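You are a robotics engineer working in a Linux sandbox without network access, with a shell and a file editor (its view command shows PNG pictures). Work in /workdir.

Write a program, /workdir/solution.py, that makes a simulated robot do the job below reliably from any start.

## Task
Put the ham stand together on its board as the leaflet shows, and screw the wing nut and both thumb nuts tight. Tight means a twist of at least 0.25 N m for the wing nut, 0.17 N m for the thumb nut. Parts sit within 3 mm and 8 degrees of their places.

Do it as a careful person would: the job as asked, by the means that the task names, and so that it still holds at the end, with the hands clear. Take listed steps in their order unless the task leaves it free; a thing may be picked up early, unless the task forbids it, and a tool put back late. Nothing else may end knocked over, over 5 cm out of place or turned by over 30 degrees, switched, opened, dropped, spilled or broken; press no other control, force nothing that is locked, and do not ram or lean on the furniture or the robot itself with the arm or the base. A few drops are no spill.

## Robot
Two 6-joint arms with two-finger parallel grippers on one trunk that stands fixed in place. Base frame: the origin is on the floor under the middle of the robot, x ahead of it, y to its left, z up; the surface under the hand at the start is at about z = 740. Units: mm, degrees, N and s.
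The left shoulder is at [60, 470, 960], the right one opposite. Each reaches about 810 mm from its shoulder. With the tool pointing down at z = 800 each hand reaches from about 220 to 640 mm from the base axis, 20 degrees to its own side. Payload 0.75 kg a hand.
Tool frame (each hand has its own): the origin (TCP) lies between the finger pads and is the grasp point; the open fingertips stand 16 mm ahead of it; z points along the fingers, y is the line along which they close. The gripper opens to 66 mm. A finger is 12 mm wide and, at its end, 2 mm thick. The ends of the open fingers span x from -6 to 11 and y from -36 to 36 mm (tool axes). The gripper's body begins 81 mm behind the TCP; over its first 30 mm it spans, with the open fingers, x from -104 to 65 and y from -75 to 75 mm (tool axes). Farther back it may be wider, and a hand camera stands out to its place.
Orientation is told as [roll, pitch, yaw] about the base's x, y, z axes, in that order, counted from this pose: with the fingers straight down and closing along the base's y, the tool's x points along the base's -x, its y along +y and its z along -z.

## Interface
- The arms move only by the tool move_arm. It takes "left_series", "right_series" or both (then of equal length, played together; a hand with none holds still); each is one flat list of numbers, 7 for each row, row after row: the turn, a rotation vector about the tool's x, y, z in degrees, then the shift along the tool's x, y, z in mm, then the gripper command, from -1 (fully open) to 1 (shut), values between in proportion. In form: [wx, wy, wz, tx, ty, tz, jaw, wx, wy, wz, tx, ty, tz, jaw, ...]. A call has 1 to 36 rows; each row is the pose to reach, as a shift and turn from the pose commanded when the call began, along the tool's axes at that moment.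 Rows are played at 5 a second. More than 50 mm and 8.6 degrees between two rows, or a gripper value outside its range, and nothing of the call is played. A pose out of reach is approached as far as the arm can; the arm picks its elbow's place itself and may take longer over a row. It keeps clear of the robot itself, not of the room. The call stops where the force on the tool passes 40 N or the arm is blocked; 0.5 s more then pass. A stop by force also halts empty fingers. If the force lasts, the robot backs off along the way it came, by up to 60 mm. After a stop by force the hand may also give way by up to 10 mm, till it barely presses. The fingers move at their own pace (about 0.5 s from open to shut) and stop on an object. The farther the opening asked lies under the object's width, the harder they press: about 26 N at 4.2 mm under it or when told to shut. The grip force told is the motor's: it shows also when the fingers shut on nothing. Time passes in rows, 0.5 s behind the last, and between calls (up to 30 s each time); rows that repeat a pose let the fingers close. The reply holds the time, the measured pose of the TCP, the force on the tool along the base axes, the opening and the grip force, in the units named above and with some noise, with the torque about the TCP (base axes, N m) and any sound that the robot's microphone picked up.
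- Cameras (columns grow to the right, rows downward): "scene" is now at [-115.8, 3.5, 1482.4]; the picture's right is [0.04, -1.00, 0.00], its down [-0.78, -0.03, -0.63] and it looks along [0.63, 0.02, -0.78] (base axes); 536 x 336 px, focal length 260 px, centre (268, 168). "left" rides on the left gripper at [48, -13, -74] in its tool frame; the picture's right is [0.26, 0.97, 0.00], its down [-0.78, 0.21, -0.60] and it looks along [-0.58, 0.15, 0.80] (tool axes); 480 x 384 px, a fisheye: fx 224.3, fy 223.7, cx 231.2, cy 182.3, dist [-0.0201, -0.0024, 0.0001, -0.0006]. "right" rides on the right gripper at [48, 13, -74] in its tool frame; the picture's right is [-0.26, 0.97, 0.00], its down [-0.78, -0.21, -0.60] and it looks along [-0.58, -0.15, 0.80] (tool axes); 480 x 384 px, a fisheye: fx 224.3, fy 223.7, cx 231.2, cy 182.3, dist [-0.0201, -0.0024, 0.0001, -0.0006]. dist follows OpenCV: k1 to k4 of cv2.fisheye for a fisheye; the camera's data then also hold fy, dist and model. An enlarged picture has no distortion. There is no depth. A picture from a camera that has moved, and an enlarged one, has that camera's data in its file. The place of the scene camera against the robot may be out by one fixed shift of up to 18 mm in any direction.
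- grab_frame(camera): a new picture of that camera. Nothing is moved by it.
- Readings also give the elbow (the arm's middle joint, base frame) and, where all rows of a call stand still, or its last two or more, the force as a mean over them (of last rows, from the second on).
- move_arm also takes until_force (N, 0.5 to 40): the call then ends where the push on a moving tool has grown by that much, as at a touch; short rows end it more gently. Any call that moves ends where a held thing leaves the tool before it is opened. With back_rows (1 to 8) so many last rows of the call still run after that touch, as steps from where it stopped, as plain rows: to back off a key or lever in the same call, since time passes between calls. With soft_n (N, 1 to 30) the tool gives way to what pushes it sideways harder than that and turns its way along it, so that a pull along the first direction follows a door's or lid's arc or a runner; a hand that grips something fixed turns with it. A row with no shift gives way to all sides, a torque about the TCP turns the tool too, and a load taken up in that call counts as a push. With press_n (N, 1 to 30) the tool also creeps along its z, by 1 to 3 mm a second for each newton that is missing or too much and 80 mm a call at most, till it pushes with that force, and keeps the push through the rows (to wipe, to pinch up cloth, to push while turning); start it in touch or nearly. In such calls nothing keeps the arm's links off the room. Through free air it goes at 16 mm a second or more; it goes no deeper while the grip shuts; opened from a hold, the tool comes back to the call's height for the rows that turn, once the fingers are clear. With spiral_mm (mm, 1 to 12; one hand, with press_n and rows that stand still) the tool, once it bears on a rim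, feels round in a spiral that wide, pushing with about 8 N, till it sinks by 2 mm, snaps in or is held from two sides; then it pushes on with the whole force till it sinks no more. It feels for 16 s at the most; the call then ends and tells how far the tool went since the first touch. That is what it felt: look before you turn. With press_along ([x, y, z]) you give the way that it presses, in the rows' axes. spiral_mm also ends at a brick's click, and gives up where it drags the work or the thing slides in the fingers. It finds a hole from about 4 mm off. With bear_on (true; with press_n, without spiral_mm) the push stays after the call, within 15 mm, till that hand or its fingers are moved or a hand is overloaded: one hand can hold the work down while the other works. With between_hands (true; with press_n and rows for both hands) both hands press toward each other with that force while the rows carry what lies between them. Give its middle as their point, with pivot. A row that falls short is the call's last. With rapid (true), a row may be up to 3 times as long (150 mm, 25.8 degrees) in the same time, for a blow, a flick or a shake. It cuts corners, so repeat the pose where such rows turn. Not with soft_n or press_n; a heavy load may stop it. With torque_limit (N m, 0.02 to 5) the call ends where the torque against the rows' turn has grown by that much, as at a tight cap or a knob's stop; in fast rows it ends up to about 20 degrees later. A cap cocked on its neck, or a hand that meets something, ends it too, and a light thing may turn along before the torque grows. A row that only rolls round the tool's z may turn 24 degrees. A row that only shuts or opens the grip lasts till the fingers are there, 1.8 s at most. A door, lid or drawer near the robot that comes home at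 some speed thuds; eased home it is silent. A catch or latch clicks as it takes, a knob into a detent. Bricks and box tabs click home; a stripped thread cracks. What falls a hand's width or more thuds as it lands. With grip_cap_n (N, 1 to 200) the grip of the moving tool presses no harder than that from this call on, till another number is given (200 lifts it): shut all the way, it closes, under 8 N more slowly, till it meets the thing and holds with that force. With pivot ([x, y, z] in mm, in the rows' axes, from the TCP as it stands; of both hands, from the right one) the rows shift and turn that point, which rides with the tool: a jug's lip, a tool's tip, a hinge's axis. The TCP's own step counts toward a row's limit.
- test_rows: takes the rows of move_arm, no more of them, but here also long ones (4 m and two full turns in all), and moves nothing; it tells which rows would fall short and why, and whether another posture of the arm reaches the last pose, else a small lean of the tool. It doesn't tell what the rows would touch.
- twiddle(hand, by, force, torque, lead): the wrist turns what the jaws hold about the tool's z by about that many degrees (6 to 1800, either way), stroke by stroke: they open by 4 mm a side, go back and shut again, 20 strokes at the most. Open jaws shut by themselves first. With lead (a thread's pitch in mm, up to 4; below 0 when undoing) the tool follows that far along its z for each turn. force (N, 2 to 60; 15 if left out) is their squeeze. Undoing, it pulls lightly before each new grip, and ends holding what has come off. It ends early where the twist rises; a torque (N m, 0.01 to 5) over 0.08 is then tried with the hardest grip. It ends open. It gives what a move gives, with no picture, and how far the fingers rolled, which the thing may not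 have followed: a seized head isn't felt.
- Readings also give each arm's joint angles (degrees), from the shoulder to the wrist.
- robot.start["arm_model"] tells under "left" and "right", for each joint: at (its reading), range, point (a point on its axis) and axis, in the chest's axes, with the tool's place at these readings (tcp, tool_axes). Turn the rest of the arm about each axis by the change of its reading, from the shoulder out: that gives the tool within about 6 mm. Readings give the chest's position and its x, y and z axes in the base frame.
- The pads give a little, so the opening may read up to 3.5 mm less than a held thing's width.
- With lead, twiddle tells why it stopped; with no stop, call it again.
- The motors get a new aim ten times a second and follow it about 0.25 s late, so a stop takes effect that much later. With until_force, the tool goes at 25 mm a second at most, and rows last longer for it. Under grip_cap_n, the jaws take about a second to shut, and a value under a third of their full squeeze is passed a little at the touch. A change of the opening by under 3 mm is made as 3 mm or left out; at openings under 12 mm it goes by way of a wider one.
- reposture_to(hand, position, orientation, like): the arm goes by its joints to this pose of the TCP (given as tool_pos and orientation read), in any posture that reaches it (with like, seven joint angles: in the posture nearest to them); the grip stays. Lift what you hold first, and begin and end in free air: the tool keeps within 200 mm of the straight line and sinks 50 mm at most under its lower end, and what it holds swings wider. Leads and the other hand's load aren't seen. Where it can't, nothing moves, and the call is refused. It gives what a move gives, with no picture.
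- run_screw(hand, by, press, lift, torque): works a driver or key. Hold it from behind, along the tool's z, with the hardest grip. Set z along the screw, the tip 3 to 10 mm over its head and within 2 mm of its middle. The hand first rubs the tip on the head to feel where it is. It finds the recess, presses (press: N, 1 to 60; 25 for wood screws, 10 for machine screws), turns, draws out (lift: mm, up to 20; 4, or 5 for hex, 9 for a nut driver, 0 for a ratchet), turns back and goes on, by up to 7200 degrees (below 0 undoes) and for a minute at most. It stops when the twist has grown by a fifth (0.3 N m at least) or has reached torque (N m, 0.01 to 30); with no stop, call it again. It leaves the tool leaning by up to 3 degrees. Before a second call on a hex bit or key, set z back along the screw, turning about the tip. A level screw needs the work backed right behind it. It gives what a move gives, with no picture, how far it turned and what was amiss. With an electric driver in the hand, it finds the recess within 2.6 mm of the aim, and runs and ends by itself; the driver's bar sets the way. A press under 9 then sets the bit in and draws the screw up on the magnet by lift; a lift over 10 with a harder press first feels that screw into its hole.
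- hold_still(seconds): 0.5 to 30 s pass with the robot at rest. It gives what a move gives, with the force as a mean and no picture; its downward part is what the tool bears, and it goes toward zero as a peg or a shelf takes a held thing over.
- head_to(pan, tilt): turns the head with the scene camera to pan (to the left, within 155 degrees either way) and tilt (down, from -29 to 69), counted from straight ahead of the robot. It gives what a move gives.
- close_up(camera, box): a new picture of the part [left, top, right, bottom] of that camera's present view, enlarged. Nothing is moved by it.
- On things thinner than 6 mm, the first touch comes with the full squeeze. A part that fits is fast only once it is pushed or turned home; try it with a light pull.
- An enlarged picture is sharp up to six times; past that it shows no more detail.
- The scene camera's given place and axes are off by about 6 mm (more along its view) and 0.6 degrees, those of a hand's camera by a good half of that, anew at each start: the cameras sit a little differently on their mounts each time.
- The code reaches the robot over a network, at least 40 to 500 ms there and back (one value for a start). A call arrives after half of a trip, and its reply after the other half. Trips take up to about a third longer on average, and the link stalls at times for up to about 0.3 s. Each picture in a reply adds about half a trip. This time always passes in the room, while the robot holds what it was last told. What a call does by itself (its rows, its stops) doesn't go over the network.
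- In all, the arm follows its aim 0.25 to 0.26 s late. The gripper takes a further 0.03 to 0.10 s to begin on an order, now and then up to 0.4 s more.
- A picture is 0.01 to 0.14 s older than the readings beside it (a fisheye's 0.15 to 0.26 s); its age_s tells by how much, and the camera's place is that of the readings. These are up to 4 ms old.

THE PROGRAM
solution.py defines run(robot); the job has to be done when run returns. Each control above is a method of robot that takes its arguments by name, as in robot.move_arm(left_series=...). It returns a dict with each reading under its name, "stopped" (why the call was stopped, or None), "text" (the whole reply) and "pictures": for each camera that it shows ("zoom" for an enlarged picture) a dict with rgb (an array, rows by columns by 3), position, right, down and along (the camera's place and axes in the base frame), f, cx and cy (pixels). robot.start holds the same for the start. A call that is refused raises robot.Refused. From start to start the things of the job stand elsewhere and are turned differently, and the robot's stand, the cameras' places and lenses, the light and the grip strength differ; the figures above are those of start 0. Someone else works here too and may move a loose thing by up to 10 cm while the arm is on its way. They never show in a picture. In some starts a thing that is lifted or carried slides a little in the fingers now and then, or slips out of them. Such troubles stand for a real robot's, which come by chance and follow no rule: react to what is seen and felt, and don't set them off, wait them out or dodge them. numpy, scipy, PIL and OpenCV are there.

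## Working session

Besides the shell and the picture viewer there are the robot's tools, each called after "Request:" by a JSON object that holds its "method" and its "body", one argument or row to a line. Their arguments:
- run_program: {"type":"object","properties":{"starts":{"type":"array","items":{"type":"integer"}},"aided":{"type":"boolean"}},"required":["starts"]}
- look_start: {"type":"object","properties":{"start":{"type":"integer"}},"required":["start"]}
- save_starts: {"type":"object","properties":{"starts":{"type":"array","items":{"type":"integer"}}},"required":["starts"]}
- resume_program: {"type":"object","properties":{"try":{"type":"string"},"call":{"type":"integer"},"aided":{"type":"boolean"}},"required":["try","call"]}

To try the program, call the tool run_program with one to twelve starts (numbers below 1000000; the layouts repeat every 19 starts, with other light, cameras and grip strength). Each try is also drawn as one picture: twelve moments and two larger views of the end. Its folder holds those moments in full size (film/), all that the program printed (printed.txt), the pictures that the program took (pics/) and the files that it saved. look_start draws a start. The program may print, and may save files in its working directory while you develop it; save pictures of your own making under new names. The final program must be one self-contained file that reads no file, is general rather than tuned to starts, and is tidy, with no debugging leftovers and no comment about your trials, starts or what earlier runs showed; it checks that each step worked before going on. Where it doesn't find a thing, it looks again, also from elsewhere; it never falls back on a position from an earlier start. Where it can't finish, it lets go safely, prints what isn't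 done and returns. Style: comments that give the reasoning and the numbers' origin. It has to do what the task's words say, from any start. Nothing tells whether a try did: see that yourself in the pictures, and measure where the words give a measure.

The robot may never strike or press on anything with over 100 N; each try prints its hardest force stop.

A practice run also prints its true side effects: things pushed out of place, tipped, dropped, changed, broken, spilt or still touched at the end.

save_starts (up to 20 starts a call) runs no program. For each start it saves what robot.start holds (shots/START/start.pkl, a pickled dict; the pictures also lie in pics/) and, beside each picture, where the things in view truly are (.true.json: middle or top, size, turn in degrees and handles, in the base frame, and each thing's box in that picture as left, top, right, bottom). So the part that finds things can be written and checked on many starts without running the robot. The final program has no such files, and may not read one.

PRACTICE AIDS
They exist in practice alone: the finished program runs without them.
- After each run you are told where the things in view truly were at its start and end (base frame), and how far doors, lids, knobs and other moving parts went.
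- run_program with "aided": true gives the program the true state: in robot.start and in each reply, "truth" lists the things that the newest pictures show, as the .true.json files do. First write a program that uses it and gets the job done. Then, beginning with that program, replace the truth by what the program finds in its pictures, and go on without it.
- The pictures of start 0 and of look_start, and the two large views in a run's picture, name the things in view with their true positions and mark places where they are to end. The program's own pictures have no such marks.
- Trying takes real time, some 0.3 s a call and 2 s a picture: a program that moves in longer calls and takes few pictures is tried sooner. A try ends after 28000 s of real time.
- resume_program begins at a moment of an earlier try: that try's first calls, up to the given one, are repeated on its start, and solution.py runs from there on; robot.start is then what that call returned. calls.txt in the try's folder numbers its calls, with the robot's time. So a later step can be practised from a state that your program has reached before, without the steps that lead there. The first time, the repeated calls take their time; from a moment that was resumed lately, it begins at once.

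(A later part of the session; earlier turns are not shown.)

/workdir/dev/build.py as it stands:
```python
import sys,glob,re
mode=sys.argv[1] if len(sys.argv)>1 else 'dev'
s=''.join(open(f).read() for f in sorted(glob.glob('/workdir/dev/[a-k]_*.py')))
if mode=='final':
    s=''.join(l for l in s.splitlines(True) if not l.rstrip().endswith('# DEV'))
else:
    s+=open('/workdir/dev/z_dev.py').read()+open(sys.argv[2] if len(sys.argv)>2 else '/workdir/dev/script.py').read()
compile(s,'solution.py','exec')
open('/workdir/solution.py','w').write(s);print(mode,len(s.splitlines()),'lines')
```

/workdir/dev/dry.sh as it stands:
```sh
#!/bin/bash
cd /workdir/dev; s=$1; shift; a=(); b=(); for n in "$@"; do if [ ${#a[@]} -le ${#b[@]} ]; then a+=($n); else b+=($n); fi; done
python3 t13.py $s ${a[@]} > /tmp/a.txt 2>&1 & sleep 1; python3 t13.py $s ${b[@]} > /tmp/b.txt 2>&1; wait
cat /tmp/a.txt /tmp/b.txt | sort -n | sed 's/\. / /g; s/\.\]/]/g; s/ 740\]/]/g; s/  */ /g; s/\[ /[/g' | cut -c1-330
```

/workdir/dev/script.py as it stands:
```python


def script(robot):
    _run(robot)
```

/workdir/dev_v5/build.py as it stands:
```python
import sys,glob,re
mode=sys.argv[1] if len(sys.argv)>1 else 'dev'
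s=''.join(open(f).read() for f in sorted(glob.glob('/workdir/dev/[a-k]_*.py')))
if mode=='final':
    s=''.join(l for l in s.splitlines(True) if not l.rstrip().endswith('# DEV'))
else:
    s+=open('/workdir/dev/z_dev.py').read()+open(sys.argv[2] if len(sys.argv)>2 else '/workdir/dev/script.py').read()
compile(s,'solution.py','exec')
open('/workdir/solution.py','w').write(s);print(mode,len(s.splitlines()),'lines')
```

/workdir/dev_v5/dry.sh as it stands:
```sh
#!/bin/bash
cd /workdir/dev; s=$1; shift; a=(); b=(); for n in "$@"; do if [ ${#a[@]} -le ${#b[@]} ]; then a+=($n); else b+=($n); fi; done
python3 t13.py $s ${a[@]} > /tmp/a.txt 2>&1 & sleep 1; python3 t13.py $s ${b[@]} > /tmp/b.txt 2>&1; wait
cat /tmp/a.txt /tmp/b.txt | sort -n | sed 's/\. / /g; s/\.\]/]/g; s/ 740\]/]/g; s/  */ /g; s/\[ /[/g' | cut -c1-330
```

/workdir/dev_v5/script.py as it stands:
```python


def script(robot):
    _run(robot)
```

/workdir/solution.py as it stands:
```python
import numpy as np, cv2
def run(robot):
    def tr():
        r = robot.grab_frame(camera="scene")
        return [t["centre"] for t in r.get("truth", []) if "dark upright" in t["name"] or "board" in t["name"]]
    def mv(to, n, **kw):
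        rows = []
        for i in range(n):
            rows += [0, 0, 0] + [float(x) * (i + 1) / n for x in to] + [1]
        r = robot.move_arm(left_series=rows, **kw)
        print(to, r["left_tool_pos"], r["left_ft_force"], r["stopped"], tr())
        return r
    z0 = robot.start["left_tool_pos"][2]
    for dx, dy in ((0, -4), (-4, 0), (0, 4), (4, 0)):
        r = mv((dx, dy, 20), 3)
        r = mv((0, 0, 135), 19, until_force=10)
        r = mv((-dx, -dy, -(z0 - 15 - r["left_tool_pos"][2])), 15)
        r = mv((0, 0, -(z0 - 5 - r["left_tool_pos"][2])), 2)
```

```bash
cd /workdir/dev; cat d_table.py f_plan.py
```

```text
# ---------------------------------------------------------------------------
# The things on the table, and finding them
# ---------------------------------------------------------------------------
TABLE_AREA = (190, 700), (-660, 700)    # x and y: what the two hands can reach of it


class Thing(Frame):
    def __init__(self, belief, kind):
        super().__init__(belief, flat(), np.zeros(6))
        self.kind, self.shape, self.name = kind, kind.shape, kind.name
        self.found = False

    @property
    def middle(self):
        return carry(self.T, UP * min(self.kind.height, 60) / 2)


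class Body:
    """Something that only hides or is in the way."""

    def __init__(self, T, shape, veil=0.0):
        self.T, self.shape, self.veil = T, shape, veil


def stitch(whole, tiles):
    """One large picture from enlarged ones, each brought to the exposure of the whole view."""
    def mapping(p, f, cx, cy):
        k = f / p["f"]
        return np.array([[k, 0, cx - 0.5 - k * (p["cx"] - 0.5)], [0, k, cy - 0.5 - k * (p["cy"] - 0.5)]])

    f = min(p["f"] for p in tiles)
    first = np.min([-np.array([p["cx"], p["cy"]]) * f / p["f"] for p in tiles], axis=0)
    last = np.max([(p["rgb"].shape[1::-1] - np.array([p["cx"], p["cy"]])) * f / p["f"] for p in tiles], axis=0)
    size = (last - first).astype(int)
    rgb = np.zeros((size[1], size[0], 3), np.float32)
    for p in tiles:
        same = cv2.warpAffine(whole["rgb"], mapping(whole, p["f"], p["cx"], p["cy"]), p["rgb"].shape[1::-1],
                              borderMode=cv2.BORDER_REPLICATE)
        matched = (p["rgb"] * same.mean((0, 1)) / p["rgb"].mean((0, 1))).astype(np.float32)
        cv2.warpAffine(matched, mapping(p, f, *-first), tuple(size), rgb, cv2.INTER_LINEAR, cv2.BORDER_TRANSPARENT)
    return dict(tiles[0], rgb=rgb, f=f, cx=-first[0], cy=-first[1])


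def table_grid(step):
    (x0, x1), (y0, y1) = TABLE_AREA
    x, y = np.mgrid[x0:x1:step, y0:y1:step]
    return np.dstack([x, y, np.full(x.shape, TABLE_Z)])


class Table:
    def __init__(self, belief):
        self.belief = belief
        self.board, *self.trays = (Thing(belief, kind) for kind in (BOARD, TRAY, TRAY))
        self.upright, self.arm, self.dish, self.cradle, self.yoke, self.bar, self.wing_nut, *self.nuts = (
            Thing(belief, kind)
            for kind in (UPRIGHT, ARM, DISH, CRADLE, YOKE, BAR, WING_NUT, THUMB_NUT, THUMB_NUT))
        # Large things first: what they cover and hide is then known for the small ones.
        self.bare, self.clutter, self.edge = None, [], TABLE_AREA[0][0]
        self.things = [m for m in belief.members if isinstance(m, Thing)]

    @property
    def known(self):
        return [t for t in self.things if t.found]

    def ground(self, points):
        """The height of what there is to stand on at these places."""
        z = np.full(len(points), TABLE_Z)
        for thing, half, top in [(t, (116, 96), TRAY_FLOOR) for t in self.trays] + [(self.board, (220, 75), BOARD_TOP)]:
            if thing.found:
                z[(abs(carry(inv(thing.T), points)[:, :2]) < half).all(1)] = TABLE_Z + top
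        return z

    def tints(self, view):
        """Brightness, redness and yellowness of each pixel against the table's, as
        logarithms. Light and colour cast cancel out of them."""
        points = table_grid(12).reshape(-1, 3)
        uv = view.project(points[self.ground(points) == TABLE_Z])
        samples = view.colour(uv[view.contains(uv)]) + 5
        wood = samples[samples[:, 0] / samples[:, 2] > 1.4]     # the trays and the floor are greyer
        wood = wood if len(wood) > 20 else samples
        ratio = np.log((view.rgb + 5) / np.median(wood[wood[:, 0] >= np.median(wood[:, 0]) * 0.7], axis=0))
        return np.dstack([ratio.mean(2), ratio[..., 0] - ratio[..., 1], ratio[..., 1] - ratio[..., 2]])

    @staticmethod
    def covered(view, things):
        """The pixels that these things cover."""
        mask = np.zeros(view.size[::-1], np.uint8)
        for thing in things:
            for corners in thing.shape.corners:
                uv = view.project(carry(thing.T, corners))
                cv2.fillConvexPoly(mask, cv2.convexHull(np.clip(uv, -2000, 4000).round().astype(np.int32)), 1)
        return mask > 0

    def beside_rim(self, points, within):
        near = np.zeros(len(points), bool)
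        for tray in self.trays:
            if tray.found:
                near |= abs((abs(carry(inv(tray.T), points)[:, :2]) - (117, 97)).max(1)) < within
        return near

    def candidates(self, view, thing, likeness, step, count=40):
        """Poses at which both the colour and the outline of the thing show."""
        kind, eye = thing.kind, view.camera.T[:3, 3]
        places = table_grid(step).reshape(-1, 3)
        places[:, 2] = self.ground(places) + (HOLDER[2, 3] - TRAY_FLOOR) * (kind is YOKE)
        uv = view.project(places + UP * kind.probes[:, 2].mean())
        keep = view.contains(uv)
        if kind in (TRAY, BOARD):
            keep &= places[:, 2] == TABLE_Z
        if kind.radius < 25:    # a small thing is all edges: plain places can be left out
            keep &= sample(cv2.blur(view.response(0).max(0), (15, 15)), uv) > 0.12
        for other in self.known:
            keep &= other.shape.distance(carry(inv(other.T), places + 7 * UP)) > 0
        places = places[keep]
        stances = [(flat(yaw=yaw), places) for yaw in np.arange(0, kind.period + 1e-6, step / kind.radius)]
        if kind.radius < 25:    # and it may lean on a tray's rim
            leaning = places[self.beside_rim(places, kind.radius + 3)]
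            stances += [(flat(yaw=yaw) @ kind.resting((0, 25, 0)), leaning) for yaw in np.arange(24) * 15 * DEG]
        results = []
        for turn, places in stances:
            colour = sample(likeness, view.project(places[:, None] + carry(turn, kind.probes))).mean(1)
            likely = np.flatnonzero(colour > 0.25)
            bands = places[likely, 1] // 250    # within a band the same edges face the camera
            for band in np.unique(bands):
                some = likely[bands == band]
                own_eye = carry(inv(turn), eye - places[some].mean(0))
                points, tangents, _ = kind.shape.edges(own_eye, kind.radius / 8)
                shown = ~kind.shape.hides(own_eye, points, -0.25)
                points, tangents = carry(turn, points[shown]), tangents[shown] @ turn[:3, :3].T
                typical = places[some].mean(0) + points
                along = view.project(typical + tangents) - view.project(typical)
                reach = int(np.clip(0.6 * step * np.median(norm(along)), 1, 10))
                outline = view.score(view.project(places[some, None] + points), along[:, ::-1] * (1, -1), reach)
                merit = outline.mean(1) * (1 + colour[some])
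                results += [(merit[k], shifted(turn, places[some[k]])) for k in np.argsort(-merit)[:12]]
        chosen, ends = [], kind.radius * np.array([(1, 0, 0), (0, 0, 1)])
        for _, T in sorted(results, key=lambda r: -r[0]):
            if len(chosen) < count and all(norm(carry(T, ends) - carry(U, ends)).max() > 2.5 * step for U in chosen):
                chosen.append(T)
        return chosen

    def suppose(self, view, thing, T, step):
        """Let the thing be where the view shows the pose T, give or take a step."""
        askew = thing.kind.radius < 50 and self.beside_rim(T[None, :3, 3], thing.kind.radius + 3)[0]
        turn = step / thing.kind.radius / DEG * bool(thing.kind.period)
        thing.put(T, spread(40, 0.6, 4, turn) if askew else spread(40, 0.4, 0.2, turn))
        across = np.linalg.svd([T[:3, 3] - view.camera.T[:3, 3]])[2][1:]
        twist = thing.jacobian() - view.camera.jacobian()
        self.belief.measure(np.c_[across, np.cross(T[:3, 3], across)] @ twist, np.zeros(2), [0.7 * step] * 2)

    def find(self, view, thing, tints, blockers=()):
        """Search the whole view for a thing; True if it shows there."""
        thing.found, kind = False, thing.kind
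        others = self.known + list(blockers)
        likeness = np.exp(-0.5 * (((tints - kind.tint) / kind.tint_spread) ** 2).sum(2)).astype(np.float32)
        standing = [t for t in others if t not in self.trays and t is not self.board]
        likeness[self.covered(view, standing)] = 0.25
        step = np.clip(kind.radius / 10, 2.5, 12.0)
        before, best = self.belief.save(), (0.0, None)
        for k, T in enumerate(self.candidates(view, thing, likeness, step)):
            if k >= 6 and best[0] > 0.65:   # a faint thing may rank behind many strong edges
                break
            self.suppose(view, thing, T, step)
            for seen in fit_edges(self.belief, [view], [thing], others + [thing]):
                colour = sample(likeness, view.project(carry(thing.T, kind.probes))).mean()
                shown = len(seen.points) / len(Sighting(view, thing, [thing]).points)
                quality = seen.support * min(1.0, 0.6 + 0.8 * colour) * min(1.0, 0.6 + 0.6 * shown)
                best = max(best, (quality, self.belief.save()), key=lambda b: b[0])
            self.belief.restore(before)
        note("find", thing.name, round(best[0], 2), level=2)  # DEV
        if best[0] > 0.55:
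            self.belief.restore(best[1])
            thing.found = True
        return thing.found

    def map_ground(self, view, tints):
        """Where the table is bare, where its near edge is, and what else stands on it."""
        grid = table_grid(5)
        uv = view.project(grid)
        light, red, yellow = np.moveaxis(sample(cv2.blur(tints, (3, 3)), uv), -1, 0)
        wood = (light > -0.55) & (abs(red) < 0.08) & (abs(yellow) < 0.12) & view.contains(uv)
        self.bare = cv2.distanceTransform(np.pad(wood, 1).astype(np.uint8), cv2.DIST_L2, 5)[1:-1, 1:-1] * 5
        middle = abs(grid[0, :, 1]) < 150
        self.edge = grid[int(np.median((wood & (light > -0.3))[:, middle].argmax(0))), 0, 0] + 2
        # Pale things behind the work rise from where they meet the table: behind the board
        # the leaflet (265 high), beside it the wash basket (80 high).
        pale = (yellow < -0.13) & (light > -0.9) & ~sample(self.covered(view, self.known), uv)
        pale = cv2.morphologyEx(pale.astype(np.uint8), cv2.MORPH_OPEN, np.ones((5, 5), np.uint8)) > 0
        pale &= np.cumsum(wood, axis=0) > 8     # with table before it, unlike the floor beside
        wall = Shape()
        for first in range(0, grid.shape[1], 8):
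            foot = grid[:, first:first + 8][pale[:, first:first + 8]]
            if len(foot):
                x, y = foot[:, 0].min(), foot[foot[:, 0] < foot[:, 0].min() + 150, 1]
                height = 270 if abs(y.mean() - self.board.T[1, 3]) < 290 else 82
                wall.box((x - 8, x + 150), (y.min() - 10, y.max() + 10), (TABLE_Z, TABLE_Z + height))
        self.clutter = [Body(np.eye(4), wall)] if wall.solids else []

    def free_places(self, room):
        """Places on the bare table or a tray's floor with so much level room about them."""
        places = table_grid(5)[::3, ::3].reshape(-1, 3)
        places[:, 2] = self.ground(places)
        on_table = (places[:, 2] == TABLE_Z) & (self.bare[::3, ::3].ravel() > room)
        on_tray = (places[:, 2] == TABLE_Z + TRAY_FLOOR) & ~self.beside_rim(places, room + 3)
        return places[on_table | on_tray]

    def is_level(self, points):
        """Whether the ground under all these points is of one height, off the rims and the edge."""
        return np.ptp(self.ground(points)) == 0 and not self.beside_rim(points, 8).any() and points[:, 0].min() > self.edge + 10


def sample(image, uv):
    u, v = np.moveaxis(np.clip(np.round(uv), 0, np.array(image.shape[1::-1]) - 1).astype(int), -1, 0)
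    return image[v, u]


# ---------------------------------------------------------------------------
# Keeping clear: points on the arm against the solids of everything else
# ---------------------------------------------------------------------------
def points_on_box(xs, ys, zs, step):
    axes = [np.linspace(min(a), max(a), int(abs(a[1] - a[0]) / step) + 2) for a in (xs, ys, zs)]
    points = np.array(list(itertools.product(*axes)))
    return points[((points == points.min(0)) | (points == points.max(0))).any(1)]


@functools.lru_cache(maxsize=64)
def points_on_shape(shape, step):
    """Points along every line between two corners of each solid."""
    points = []
    for corners in shape.corners:
        for a, b in itertools.combinations(corners, 2):
            points += list(np.linspace(a, b, int(norm(a - b) / step) + 2))
    points = np.array(points)
    return points[np.unique((points / (0.7 * step)).round(), axis=0, return_index=True)[1]]


BODY_POINTS = np.vstack([points_on_box(*box, 18) for box in GRIPPER_BOXES])


def gripper_spheres(opening):
    """Centres in the tool's axes and radii. The body keeps 6 mm more room than the fingers."""
    fingers = np.vstack([finger_corners(opening, side, (0, 4, 9, 15, 22, 30, 40, 50, 62, 75)) for side in (-1, 1)])
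    fingers[:, 0] = np.clip(fingers[:, 0], -18, 18)
    fingers[:, 1] = np.clip(fingers[:, 1], -opening / 2 - 28, opening / 2 + 28)
    fingers = np.vstack([fingers, fingers * (0, 1, 1) + (PAD_X, 0, 0)])
    return np.vstack([fingers, BODY_POINTS]), np.r_[np.zeros(len(fingers)), np.full(len(BODY_POINTS), 6.0)]


def robot_body(shoulder):
    """The table, the robot's deck and the arm's own foot, measured in the scene picture."""
    s = Shape()
    s.box((-500, 1500), (-1500, 1500), (0, TABLE_Z))
    s.box((-500, 150), (-700, 700), (0, 835))
    s.post(*shoulder[:2], (835, 900), 100, slack=0)
    s.post(*shoulder[:2], (900, 1020), 65, slack=0)
    return Body(np.eye(4), s)


class Room:
    """What one arm, with this opening and this load, has to keep clear of."""

    def __init__(self, hand, bodies, opening, load=None):
        self.hand = hand
        self.points, self.radii = gripper_spheres(opening)
        if load is not None:
            self.points, self.radii = np.vstack([self.points, load]), np.r_[self.radii, np.zeros(len(load))]
        self.solids = []
        for body in [robot_body(hand.shoulder)] + list(bodies):
            for planes, corners in zip(body.shape.solids, body.shape.corners):
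                corners = carry(body.T, corners)
                self.solids.append((planes @ inv(body.T), corners.min(0), corners.max(0)))
        self.low, self.high = (np.array([s[k] for s in self.solids]) for k in (1, 2))

    def gaps(self, q, within=30.0):
        """The room left toward each solid that is near, at these true joint angles."""
        frames = chain(self.hand.shoulder, q)
        forearm = carry(frames[2], np.outer(np.arange(50, 301, 25), (1, 0, 0)))
        points = np.vstack([carry(frames[-1], self.points), forearm])
        radii = np.r_[self.radii, np.full(len(forearm), 40.0)]
        near = (self.low < points.max(0) + 40 + within).all(1) & (self.high > points.min(0) - 40 - within).all(1)
        gaps = [within]
        for k in np.flatnonzero(near):
            planes, low, high = self.solids[k]
            outside = norm(np.maximum(0, np.maximum(low - points, points - high))) - radii
            some = outside < within
            if some.any():
                by_planes = (points[some] @ planes[:, :3].T + planes[:, 3]).max(1) - radii[some]
                gaps.append(np.where(outside[some] + radii[some] > 0, np.maximum(by_planes, outside[some]), by_planes).min())
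        return np.array(gaps)

    def crowding(self, T, rise):
        """The cost of coming down to a tool pose from rise mm above it; infinite on a touch."""
        cost = 0.0
        for lift in np.linspace(0, rise, int(rise / 35) + 2):
            gaps = self.gaps(joint_angles(self.hand.shoulder, shifted(T, UP * lift)), within=15.0)
            if gaps.min() < 0.7:
                return np.inf
            cost = max(cost, (6 / (gaps + 1) - 6 / 16).sum())
        return cost

    def route(self, start, goal, margin, scatter=0):
        """Joint angles from start to goal by way of raised and drawn-in poses, and of so many
        poses scattered about those; or None."""
        shoulder, nodes = self.hand.shoulder, [start, goal]
        for q in (start, goal):
            T = chain(shoulder, q)[-1]
            inward = (shoulder - T[:3, 3]) * (1, 1, 0)
            for share, z in itertools.product((0, 0.07, 0.2, 0.45), (T[2, 3] + 30, T[2, 3] + 80, 980, 1060, 1140)):
                if z > T[2, 3] - 40:
                    nodes.append(joint_angles(shoulder, shifted(T, inward * share + UP * (z - T[2, 3]))))
            nodes += [joint_angles(shoulder, T @ pose(UP * -back)) for back in (40, 80)]
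        random = np.random.default_rng(scatter)
        nodes += [np.clip(q + random.normal(0, 2.5 * JOINT_PACE), LOWEST + DEG, HIGHEST - DEG)
                  for q in random.choice(nodes, scatter)]
        nodes = nodes[:2] + [q for q in nodes[2:] if joint_margin(q) > 0 and self.gaps(q).min() > margin]
        at_ends = [self.gaps(q).min() for q in (start, goal)]
        cost = norm((np.array(nodes)[:, None] - nodes) * (3, 3, 2, 1, 1, 0.5)) + 0.15
        cost[1], cost[:, 0] = np.inf, np.inf
        clear = set()

        def is_clear(a, b):
            path = joint_line(nodes[a], nodes[b], 1.6)
            for k in sorted(range(len(path)), key=lambda k: k % 4):
                # Next to a tight end the way need be no wider than it is there.
                needed = min(margin, *(room - 1 + abs(path[k] - q).max() / DEG for room, q in zip(at_ends, (start, goal))))
                if self.gaps(path[k], margin + 1).min() < needed:
                    return False
            return True

        while True:
            total, before = dijkstra(np.where(np.isinf(cost), 0, cost), indices=0, return_predecessors=True)
            if np.isinf(total[1]):
                return None
            way = [1]
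            while way[0]:
                way.insert(0, before[way[0]])
            for edge in zip(way, way[1:]):
                if edge not in clear and not is_clear(*edge):
                    cost[edge] = np.inf
                    break
                clear.add(edge)
            else:
                return [nodes[k] for k in way]


# ---------------------------------------------------------------------------
# Grips. The jaws always close level; the tool may lean about that line.
# ---------------------------------------------------------------------------
HOVER = 12.0            # a part is aimed from so far above what it is to meet
LOOK_HEIGHT = 30.0      # the hand looks at a thing from so far above the end of its way


class Grip:
    def __init__(self, point, closing, width, lean, beyond, top, cost=0.0, pad_x=PAD_X):
        """The pads meet the part at point, with the fingertips so far beyond it.
        There the part reaches up to top."""
        R = rot(UP * (closing - 90) * DEG) @ DOWN @ rot((0, lean * DEG, 0))
        self.contact = np.array([pad_x, 0, FINGERTIP - beyond])
        self.pose = pose(np.array(point) - R @ self.contact, R)
        self.width, self.lean = width, lean
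        self.opening = min(FULL_OPENING, max(width + 14, 30))
        self.rise = top + 8 - carry(self.pose, UP * FINGERTIP)[2]   # lifts the fingers clear of the part
        # A positive lean puts the hand's camera on top, where it sees what lies below.
        self.cost = cost + abs(lean) / (25 if lean > 0 else 12)

    def dearer(self, by, opening=None):
        twin = copy.copy(self)
        twin.cost, twin.opening = self.cost + by, opening or self.opening
        return twin


def grips(points, closings, width, leans, beyond, top, **more):
    found = [Grip(p, c, width, lean, beyond, top, **more) for p in points for c in closings for lean in leans]
    return found + [g.dearer(1.0, width + 8) for g in found if width + 8 < g.opening]     # for tight places


NUT_X = 2.5     # a nut is held near the tool's axis, but well off the pads' edge
ALONG, ACROSS, ALL_ROUND = (0, 180), (90, 270), range(0, 360, 15)
SLIGHT, STEEP = (0, 12, -12, 24, -24, 36), (0, 15, 30, 45, 55, 65, 75, -20, -40)
GRIPS = {
    CRADLE: grips([(0, 21, 16), (0, -21, 16)], ALONG, 44, SLIGHT, 8, 34)
    + grips([(31, 0, 7), (-31, 0, 7)], ACROSS, 24, SLIGHT, 4, 20, cost=1.0),
    DISH: grips([(0, 0, 19)], ALL_ROUND, 58, SLIGHT, 9, 20),
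    UPRIGHT: grips([(0, 0, 122)], ACROSS, 40, STEEP, 14, 152) + grips([(0, 0, 122)], ALONG, 50, STEEP, 14, 152, cost=0.5),
    ARM: grips([(0, 0, 11)], ACROSS, 40, SLIGHT, 8, 20),
    WING_NUT: grips([(0, 0, 7)], ACROSS, 17, SLIGHT, 4.5, 20, pad_x=NUT_X)
    + grips([(0, 0, 10)], ACROSS, 17, SLIGHT, 3, 20, cost=3.0, pad_x=NUT_X)
    + grips([(0, 0, 13)], ALONG, 41, SLIGHT, 7, 20, cost=1.0),
    YOKE: grips([(0, 36, 64), (0, -36, 64)], (70, 90, 110, 250, 270, 290), 11, STEEP, 10, 104)
    + grips([(0, 0, 23)], ALONG, 15, [0], 3, 30),
    BAR: grips([(0, 0, 7)], ACROSS, 20, SLIGHT, 4.5, 12)
    + grips([(-18, 0, 7), (18, 0, 7)], ACROSS, 20, SLIGHT, 4.5, 12, cost=1.5)
    + grips([(0, 0, 10)], ACROSS, 20, [0], 2.5, 12, cost=4.0),      # above a tray's rim
    THUMB_NUT: grips([(0, 0, 7)], ALL_ROUND, 24, SLIGHT, 4.5, 12, pad_x=NUT_X)
    + grips([(0, 0, 10)], ALL_ROUND, 24, [0], 2.5, 12, cost=4.0, pad_x=NUT_X),
}
# The board is drawn along by the foot of its rod and by a pin.
ROD_GRIPS = [g for z in (70, 90) for g in grips([(ROD_X, 0, z)], ALL_ROUND, 8, (55, -45, -55), 17, z + 8, cost=z / 20 - 3.5)]
PIN_GRIPS = grips([(PINS_X - 35, 0, 39), (PINS_X + 35, 0, 39)], ALL_ROUND, 8, (0, 15, 30), 5.5, 46)


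def turned_variants(kind, T):
    """All poses in which the part looks as it does at T."""
    period = kind.period or 30 * DEG
    return [T @ flat(yaw=k * period) for k in range(round(2 * np.pi / period))]


def strain(hand, T, rise):
    """The cost of the postures at a tool pose and rise mm above it; infinite out of reach."""
    margin = min(joint_margin(joint_angles(hand.shoulder, shifted(T, UP * lift))) for lift in (0, rise))
    return np.inf if margin < 0 else max(0.0, 1 - margin / (20 * DEG)) * 2


class Transfer:
    """A hand and a grip that take a thing from one pose to another."""

    def __init__(self, cost, hand, grip, source, target):
        self.cost, self.hand, self.grip, self.source, self.target = cost, hand, grip, source, target
        self.to_seat, self.troubles = False, 0

    def turn(self, yaw):
        """Go along with a turn of the thing's own axes."""
        self.grip = copy.copy(self.grip)
        self.grip.pose = flat(yaw=-yaw) @ self.grip.pose
        self.source = self.source @ flat(yaw=yaw)

    def reverse(self):
        """The thing is to go back where it came from."""
        self.target, self.to_seat = self.source, False


def plan_transfer(hands, shape, choices, source, targets, lift, bodies):
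    """The cheapest Transfer to one of the targets, coming down from lift mm above; or None."""
    options = []
    for hand in hands:
        if max(norm(T[:3, 3] - hand.shoulder) for T in (source, targets[0])) > 950:
            continue
        for grip in choices:
            first = grip.cost + strain(hand, source @ grip.pose, grip.rise + LOOK_HEIGHT)
            if first < np.inf:
                options += [Transfer(first + strain(hand, T @ grip.pose, max(lift, grip.rise)), hand, grip, source, T)
                            for T in targets]
    best, rooms, at_source = None, {}, {}

    def crowding(option, T, rise):
        hand, grip = option.hand, option.grip
        key = hand, grip.opening, id(T)
        if key not in rooms:
            rooms[key] = Room(hand, bodies + [Body(T, shape)], grip.opening)
        return rooms[key].crowding(T @ grip.pose, rise)

    for option in sorted(options, key=lambda o: o.cost):
        limit = best.cost if best else np.inf
        if option.cost + 1.0 >= limit:      # the ground under the fingertips alone costs that much
            break
        key = option.hand, option.grip
        if key not in at_source:
            at_source[key] = crowding(option, source, option.grip.rise + LOOK_HEIGHT)
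        option.cost += at_source[key]
        if option.cost < limit:
            option.cost += crowding(option, option.target, option.grip.rise + LOOK_HEIGHT)
            best = option if option.cost < limit else best
    return best


def vantage(room, point, distance, bearing=0.0):
    """A tool pose from which the hand's camera sees a point from above and from about
    this distance; bearing turns the line of sight from the arm's own direction."""
    hand, options = room.hand, []
    ahead = np.arctan2(*(point - hand.shoulder)[1::-1])
    for turn, lean, stretch in itertools.product((0, -25, 25), (0, 15, 30, 45), (1, 1.3, 1.7, 2.2)):
        R = rot(UP * (ahead + (bearing + turn) * DEG)) @ DOWN @ rot((0, -lean * DEG, 0))
        # The point shows above the fingers in the picture, where they hide nothing.
        T = pose(point - R @ (hand.mount[:3, 3] + stretch * distance * np.array([-0.2, 0, 0.98])), R)
        options.append((strain(hand, T, 0) + abs(turn) / 25 + lean / 30 + 3 * (stretch - 1), T))
    for cost, T in sorted(options, key=lambda o: o[0]):
        if cost < np.inf and room.gaps(joint_angles(hand.shoulder, T), 46).min() > 45:
            return T
    return None
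```

```bash
cd /workdir/dev; cat b_shapes.py; (time ./dry.sh 0 1 3 5 14) 2>&1 | tail -20
```

```text
# The parts, in mm, as measured in enlarged pictures. Each has its origin in the
# middle of its underside, z up. All holes are 1 to 1.3 mm wider in radius than
# their pins, except those of the nuts; the pins' tips are tapered by 1 to 1.5 mm.
BOARD_TOP, ROD_TOP = 30.0, 208.0
ROD_X, SOCKET_X, RING_X, GAP_X, PINS_X = -165.0, -80.0, -10.0, 62.0, 150.0
TRAY_FLOOR = 6.0


def board_shape():
    s = Shape()
    s.box((-219.5, 219.5), (-74.5, 74.5), (2, BOARD_TOP - 0.5), slack=1.0)
    for wall, slack in ((0, 0.1), (2.1, 0.3)):
        s.rectangle((ROD_X - 29.75 + wall, ROD_X + 29.75 - wall), (wall - 24.8, 24.8 - wall), BOARD_TOP + 11, slack)
    for r in (26.1, 31):
        s.circle(RING_X, 0, BOARD_TOP + 6.5, r)
    for x in (PINS_X - 35, PINS_X + 35):
        s.post(x, 0, (BOARD_TOP, BOARD_TOP + 13.7), 3.9)
        s.circle(x, 0, BOARD_TOP + 15.7, 2.45)
    s.post(ROD_X, 0, (BOARD_TOP, ROD_TOP - 3), 3.9)
    s.circle(ROD_X, 0, ROD_TOP, 2.9)
    return s


def cradle_shape():
    s = Shape()
    s.box((-47, 47), (-12.1, 12.1), (0, 10), slack=0.1)
    for k in (-1, 1):
        s.circle(35 * k, 0, 10, 5)
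        profile = ((12.1, 9.8), (45.1, 39.5), (47, 36.8), (14, 7.1))
        s.solid([(x, k * y, z) for x in (-22, 22) for y, z in profile], slack=0.15)
    return s


def dish_shape():
    s = Shape()
    s.post(0, 0, (0, 20), (24, 29))
    for z, r, slack in ((20, 29, 0.1), (20, 26.4, 0.1), (0, 24, 0.4)):
        s.circle(0, 0, z, r, slack)
    return s


def upright_shape():
    s = Shape()
    s.box((-25, 25), (-20, 20), (0, 140), slack=0.15)
    s.circle(0, 0, 140, 5.25)
    for x in (-16, 16):
        s.post(x, 0, (140, 150), 4)
        s.circle(x, 0, 152, 2.5)
    return s


def arm_shape():
    s = Shape()
    s.box((-90, 90), (-20, 20), (0, 20), slack=0.1)
    for x, r in ((-31, 4.6), (-15, 5.1), (1, 4.6)):
        s.circle(x, 0, 20, r)
    s.rectangle((62, 78), (-8, 8), 20, slack=0.3)
    return s


def wing_nut_shape():
    s = Shape()
    s.post(0, 0, (0, 12), 8.5)
    for z, r, slack in ((12, 8.5, 0.1), (12, 4.3, 0.1), (0, 8.5, 0.4)):
        s.circle(0, 0, z, r, slack)
    profile = ((7, 12), (14, 20), (20.5, 16), (20.5, 9), (16, 5), (7, 3))
    for k in (-1, 1):
        s.solid([(k * x, y, z) for y in (-1.6, 1.6) for x, z in profile], slack=0.4)
    return s


def yoke_shape():
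    s = Shape()
    s.box((-6, 6), (-6, 6), (0, 18))
    s.box((-7.6, 7.6), (-42, 42), (18, 26), slack=0.4)
    for y in (-36, 36):
        s.post(0, y, (26, 80), 5.5)
        s.circle(0, y, 80, 5.5)
        s.post(0, y, (80, 102), 3)
        s.circle(0, y, 104, 2.05)
    return s


def bar_shape():
    s = Shape()
    s.box((-48, 48), (-10, 10), (0, 12), slack=0.15)
    for x in (-36, 36):
        s.circle(x, 0, 12, 4.1)
    return s


def thumb_nut_shape():
    s = Shape()
    s.post(0, 0, (0, 12), 12, slack=0.3)
    for z, r, slack in ((12, 12, 0.2), (12, 3.2, 0.1), (0, 12, 0.4)):
        s.circle(0, 0, z, r, slack)
    return s


def tray_shape():
    s = Shape()
    s.box((-119, 119), (-99, 99), (0, TRAY_FLOOR))
    for k in (-1, 1):
        s.box((114 * k, 120 * k), (-100, 100), (0, 12))
        s.box((-120, 120), (94 * k, 100 * k), (0, 12))
    s.rectangle((-118, 118), (-98, 98), 12, slack=1.5)
    return s


class Kind:
    """What a part looks like. period: the turn after which it looks the same.
    tint: its colour at the probes against the table's, see View.tints."""

    def __init__(self, name, shape, period, probes, tint, tint_spread=(0.35, 0.07, 0.09)):
        self.name, self.shape, self.period = name, shape, period * DEG
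        self.probes, self.tint, self.tint_spread = np.array(probes, float), tint, tint_spread
        corners = np.vstack(shape.corners)
        self.radius, self.height = norm(corners[:, :2]).max(), corners[:, 2].max()

    def resting(self, tilt):
        """Its pose when tilted by this rotation vector, in degrees, with its lowest corner on the ground."""
        R = rot(np.radians(tilt))
        return pose(UP * -(np.vstack(self.shape.corners) @ R[2]).min(), R)


def ring_of(r, z):
    return [(r * np.cos(a), r * np.sin(a), z) for a in np.arange(6) * np.pi / 3]


METAL = (0.45, 0.09, 0.1)   # bare metal mirrors its surroundings, so its tint varies more
TRAY = Kind("tray", tray_shape(), 180, list(itertools.product((-105, 0, 105), (-85, 85), [6])), (0.1, -0.29, -0.2))
BOARD = Kind("board", board_shape(), 360, list(itertools.product((-205, -80, 70, 205), (-60, 60), [BOARD_TOP])),
             (-0.22, 0.15, 0.16))
CRADLE = Kind("cradle", cradle_shape(), 180, [(-20, 0, 10), (0, 0, 10), (20, 0, 10), (0, 30, 26), (0, -30, 26)],
              (-0.5, -0.08, -0.24), METAL)
DISH = Kind("dish", dish_shape(), 0, ring_of(15, 20), (-0.66, 0.41, 0.08))
UPRIGHT = Kind("upright", upright_shape(), 180, [(0, 0, z) for z in (20, 50, 80, 110)], (-1.2, 0.14, 0.05))
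ARM = Kind("arm", arm_shape(), 360, list(itertools.product((-75, -20, 45), (-12, 12), [20])), (-0.34, 0.16, 0.19))
WING_NUT = Kind("wing nut", wing_nut_shape(), 180, ring_of(6.4, 12), (-0.2, -0.18, -0.25), METAL)
YOKE = Kind("yoke", yoke_shape(), 180, list(itertools.product([0], (-36, 36), (40, 65))), (-0.19, -0.18, -0.14), METAL)
BAR = Kind("clamp bar", bar_shape(), 180, [(x, 0, 12) for x in (-24, -8, 8, 24)], (-0.85, -0.16, -0.32))
THUMB_NUT = Kind("thumb nut", thumb_nut_shape(), 0, ring_of(7.5, 12), (-0.88, 0.15, 0.92), (0.55, 0.12, 0.3))
HOLDER = flat(-75, 25, 8)   # where the yoke's foot stands on its tray
1 44s drag:l55w8c4+r0w8c2[315 75]-88 cra:r0w44c5 dis:l0w58c2 upr:l0w40c1 arm:l0w40c3 win:l0w41c4 cla:r0w20c7[295 12 770] cla:l0w20c3[385 405 746] thu:r0w24c5[269 11 770] thu:l0w24c3[505 345] thu:r0w24c7[269 11 770] thu:l0w24c3[505 405] yok:r45w11c2 cla:l0w20c2 thu:l0w24c2 thu:l0w24c3
3 41s cla:r0w20c4[520 -555 ] drag:l55w8c4+r0w8c2[348 3]-88 cra:r12w44c4 dis:l12w58c2 upr:l0w40c1 arm:l0w40c3 win:l0w41c4 cla:r0w20c3[328 -60 770] cla:l12w20c7[430 300 746] thu:r0w24c3[302 -61 770] thu:l0w24c5[400 360 746] thu:r0w24c4[302 -61 770] thu:l0w24c5[460 360 746] yok:r30w11c2 cla:l0w20c2 thu:l0w24c3 thu:l0w24c3
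5 44s cla:r0w20c4[430 -300 746] drag:l55w8c4+r15w8c6[360 77]-91 cra:r-12w44c5 dis:l0w58c1 upr:l0w40c1 arm:l0w40c3 win:l12w41c8[430 375 746] win:l0w41c4 cla:r0w20c4[337 15 770] cla:l0w20c4[415 405 746] thu:r0w24c5[311 16 770] thu:l0w24c4[475 375 746] thu:r0w24c4[311 16 770] thu:l0w24c4[385 495 746] yok:r55w11c3 cla:l0w20c2 thu:l0
14 8s drag:l15w8c6+r55w8c8[421 -50]54 cra:r0w44c4[295 30] cra:l0w44c6 dis:l24w58c4 upr:l65w50c5 arm:l0w40c4[310 15] arm:r0w40c3 win:l0w41c4[265 0] win:r0w41c3 yok:r0w11c0 cla:r0w20c4 thu:r0w24c3 thu:r0w24c3

real	1m28.895s
user	2m18.296s
sys	0m0.216s
```

```bash
cd /workdir; python3 dev/build.py
```

```text
dev 2417 lines
```

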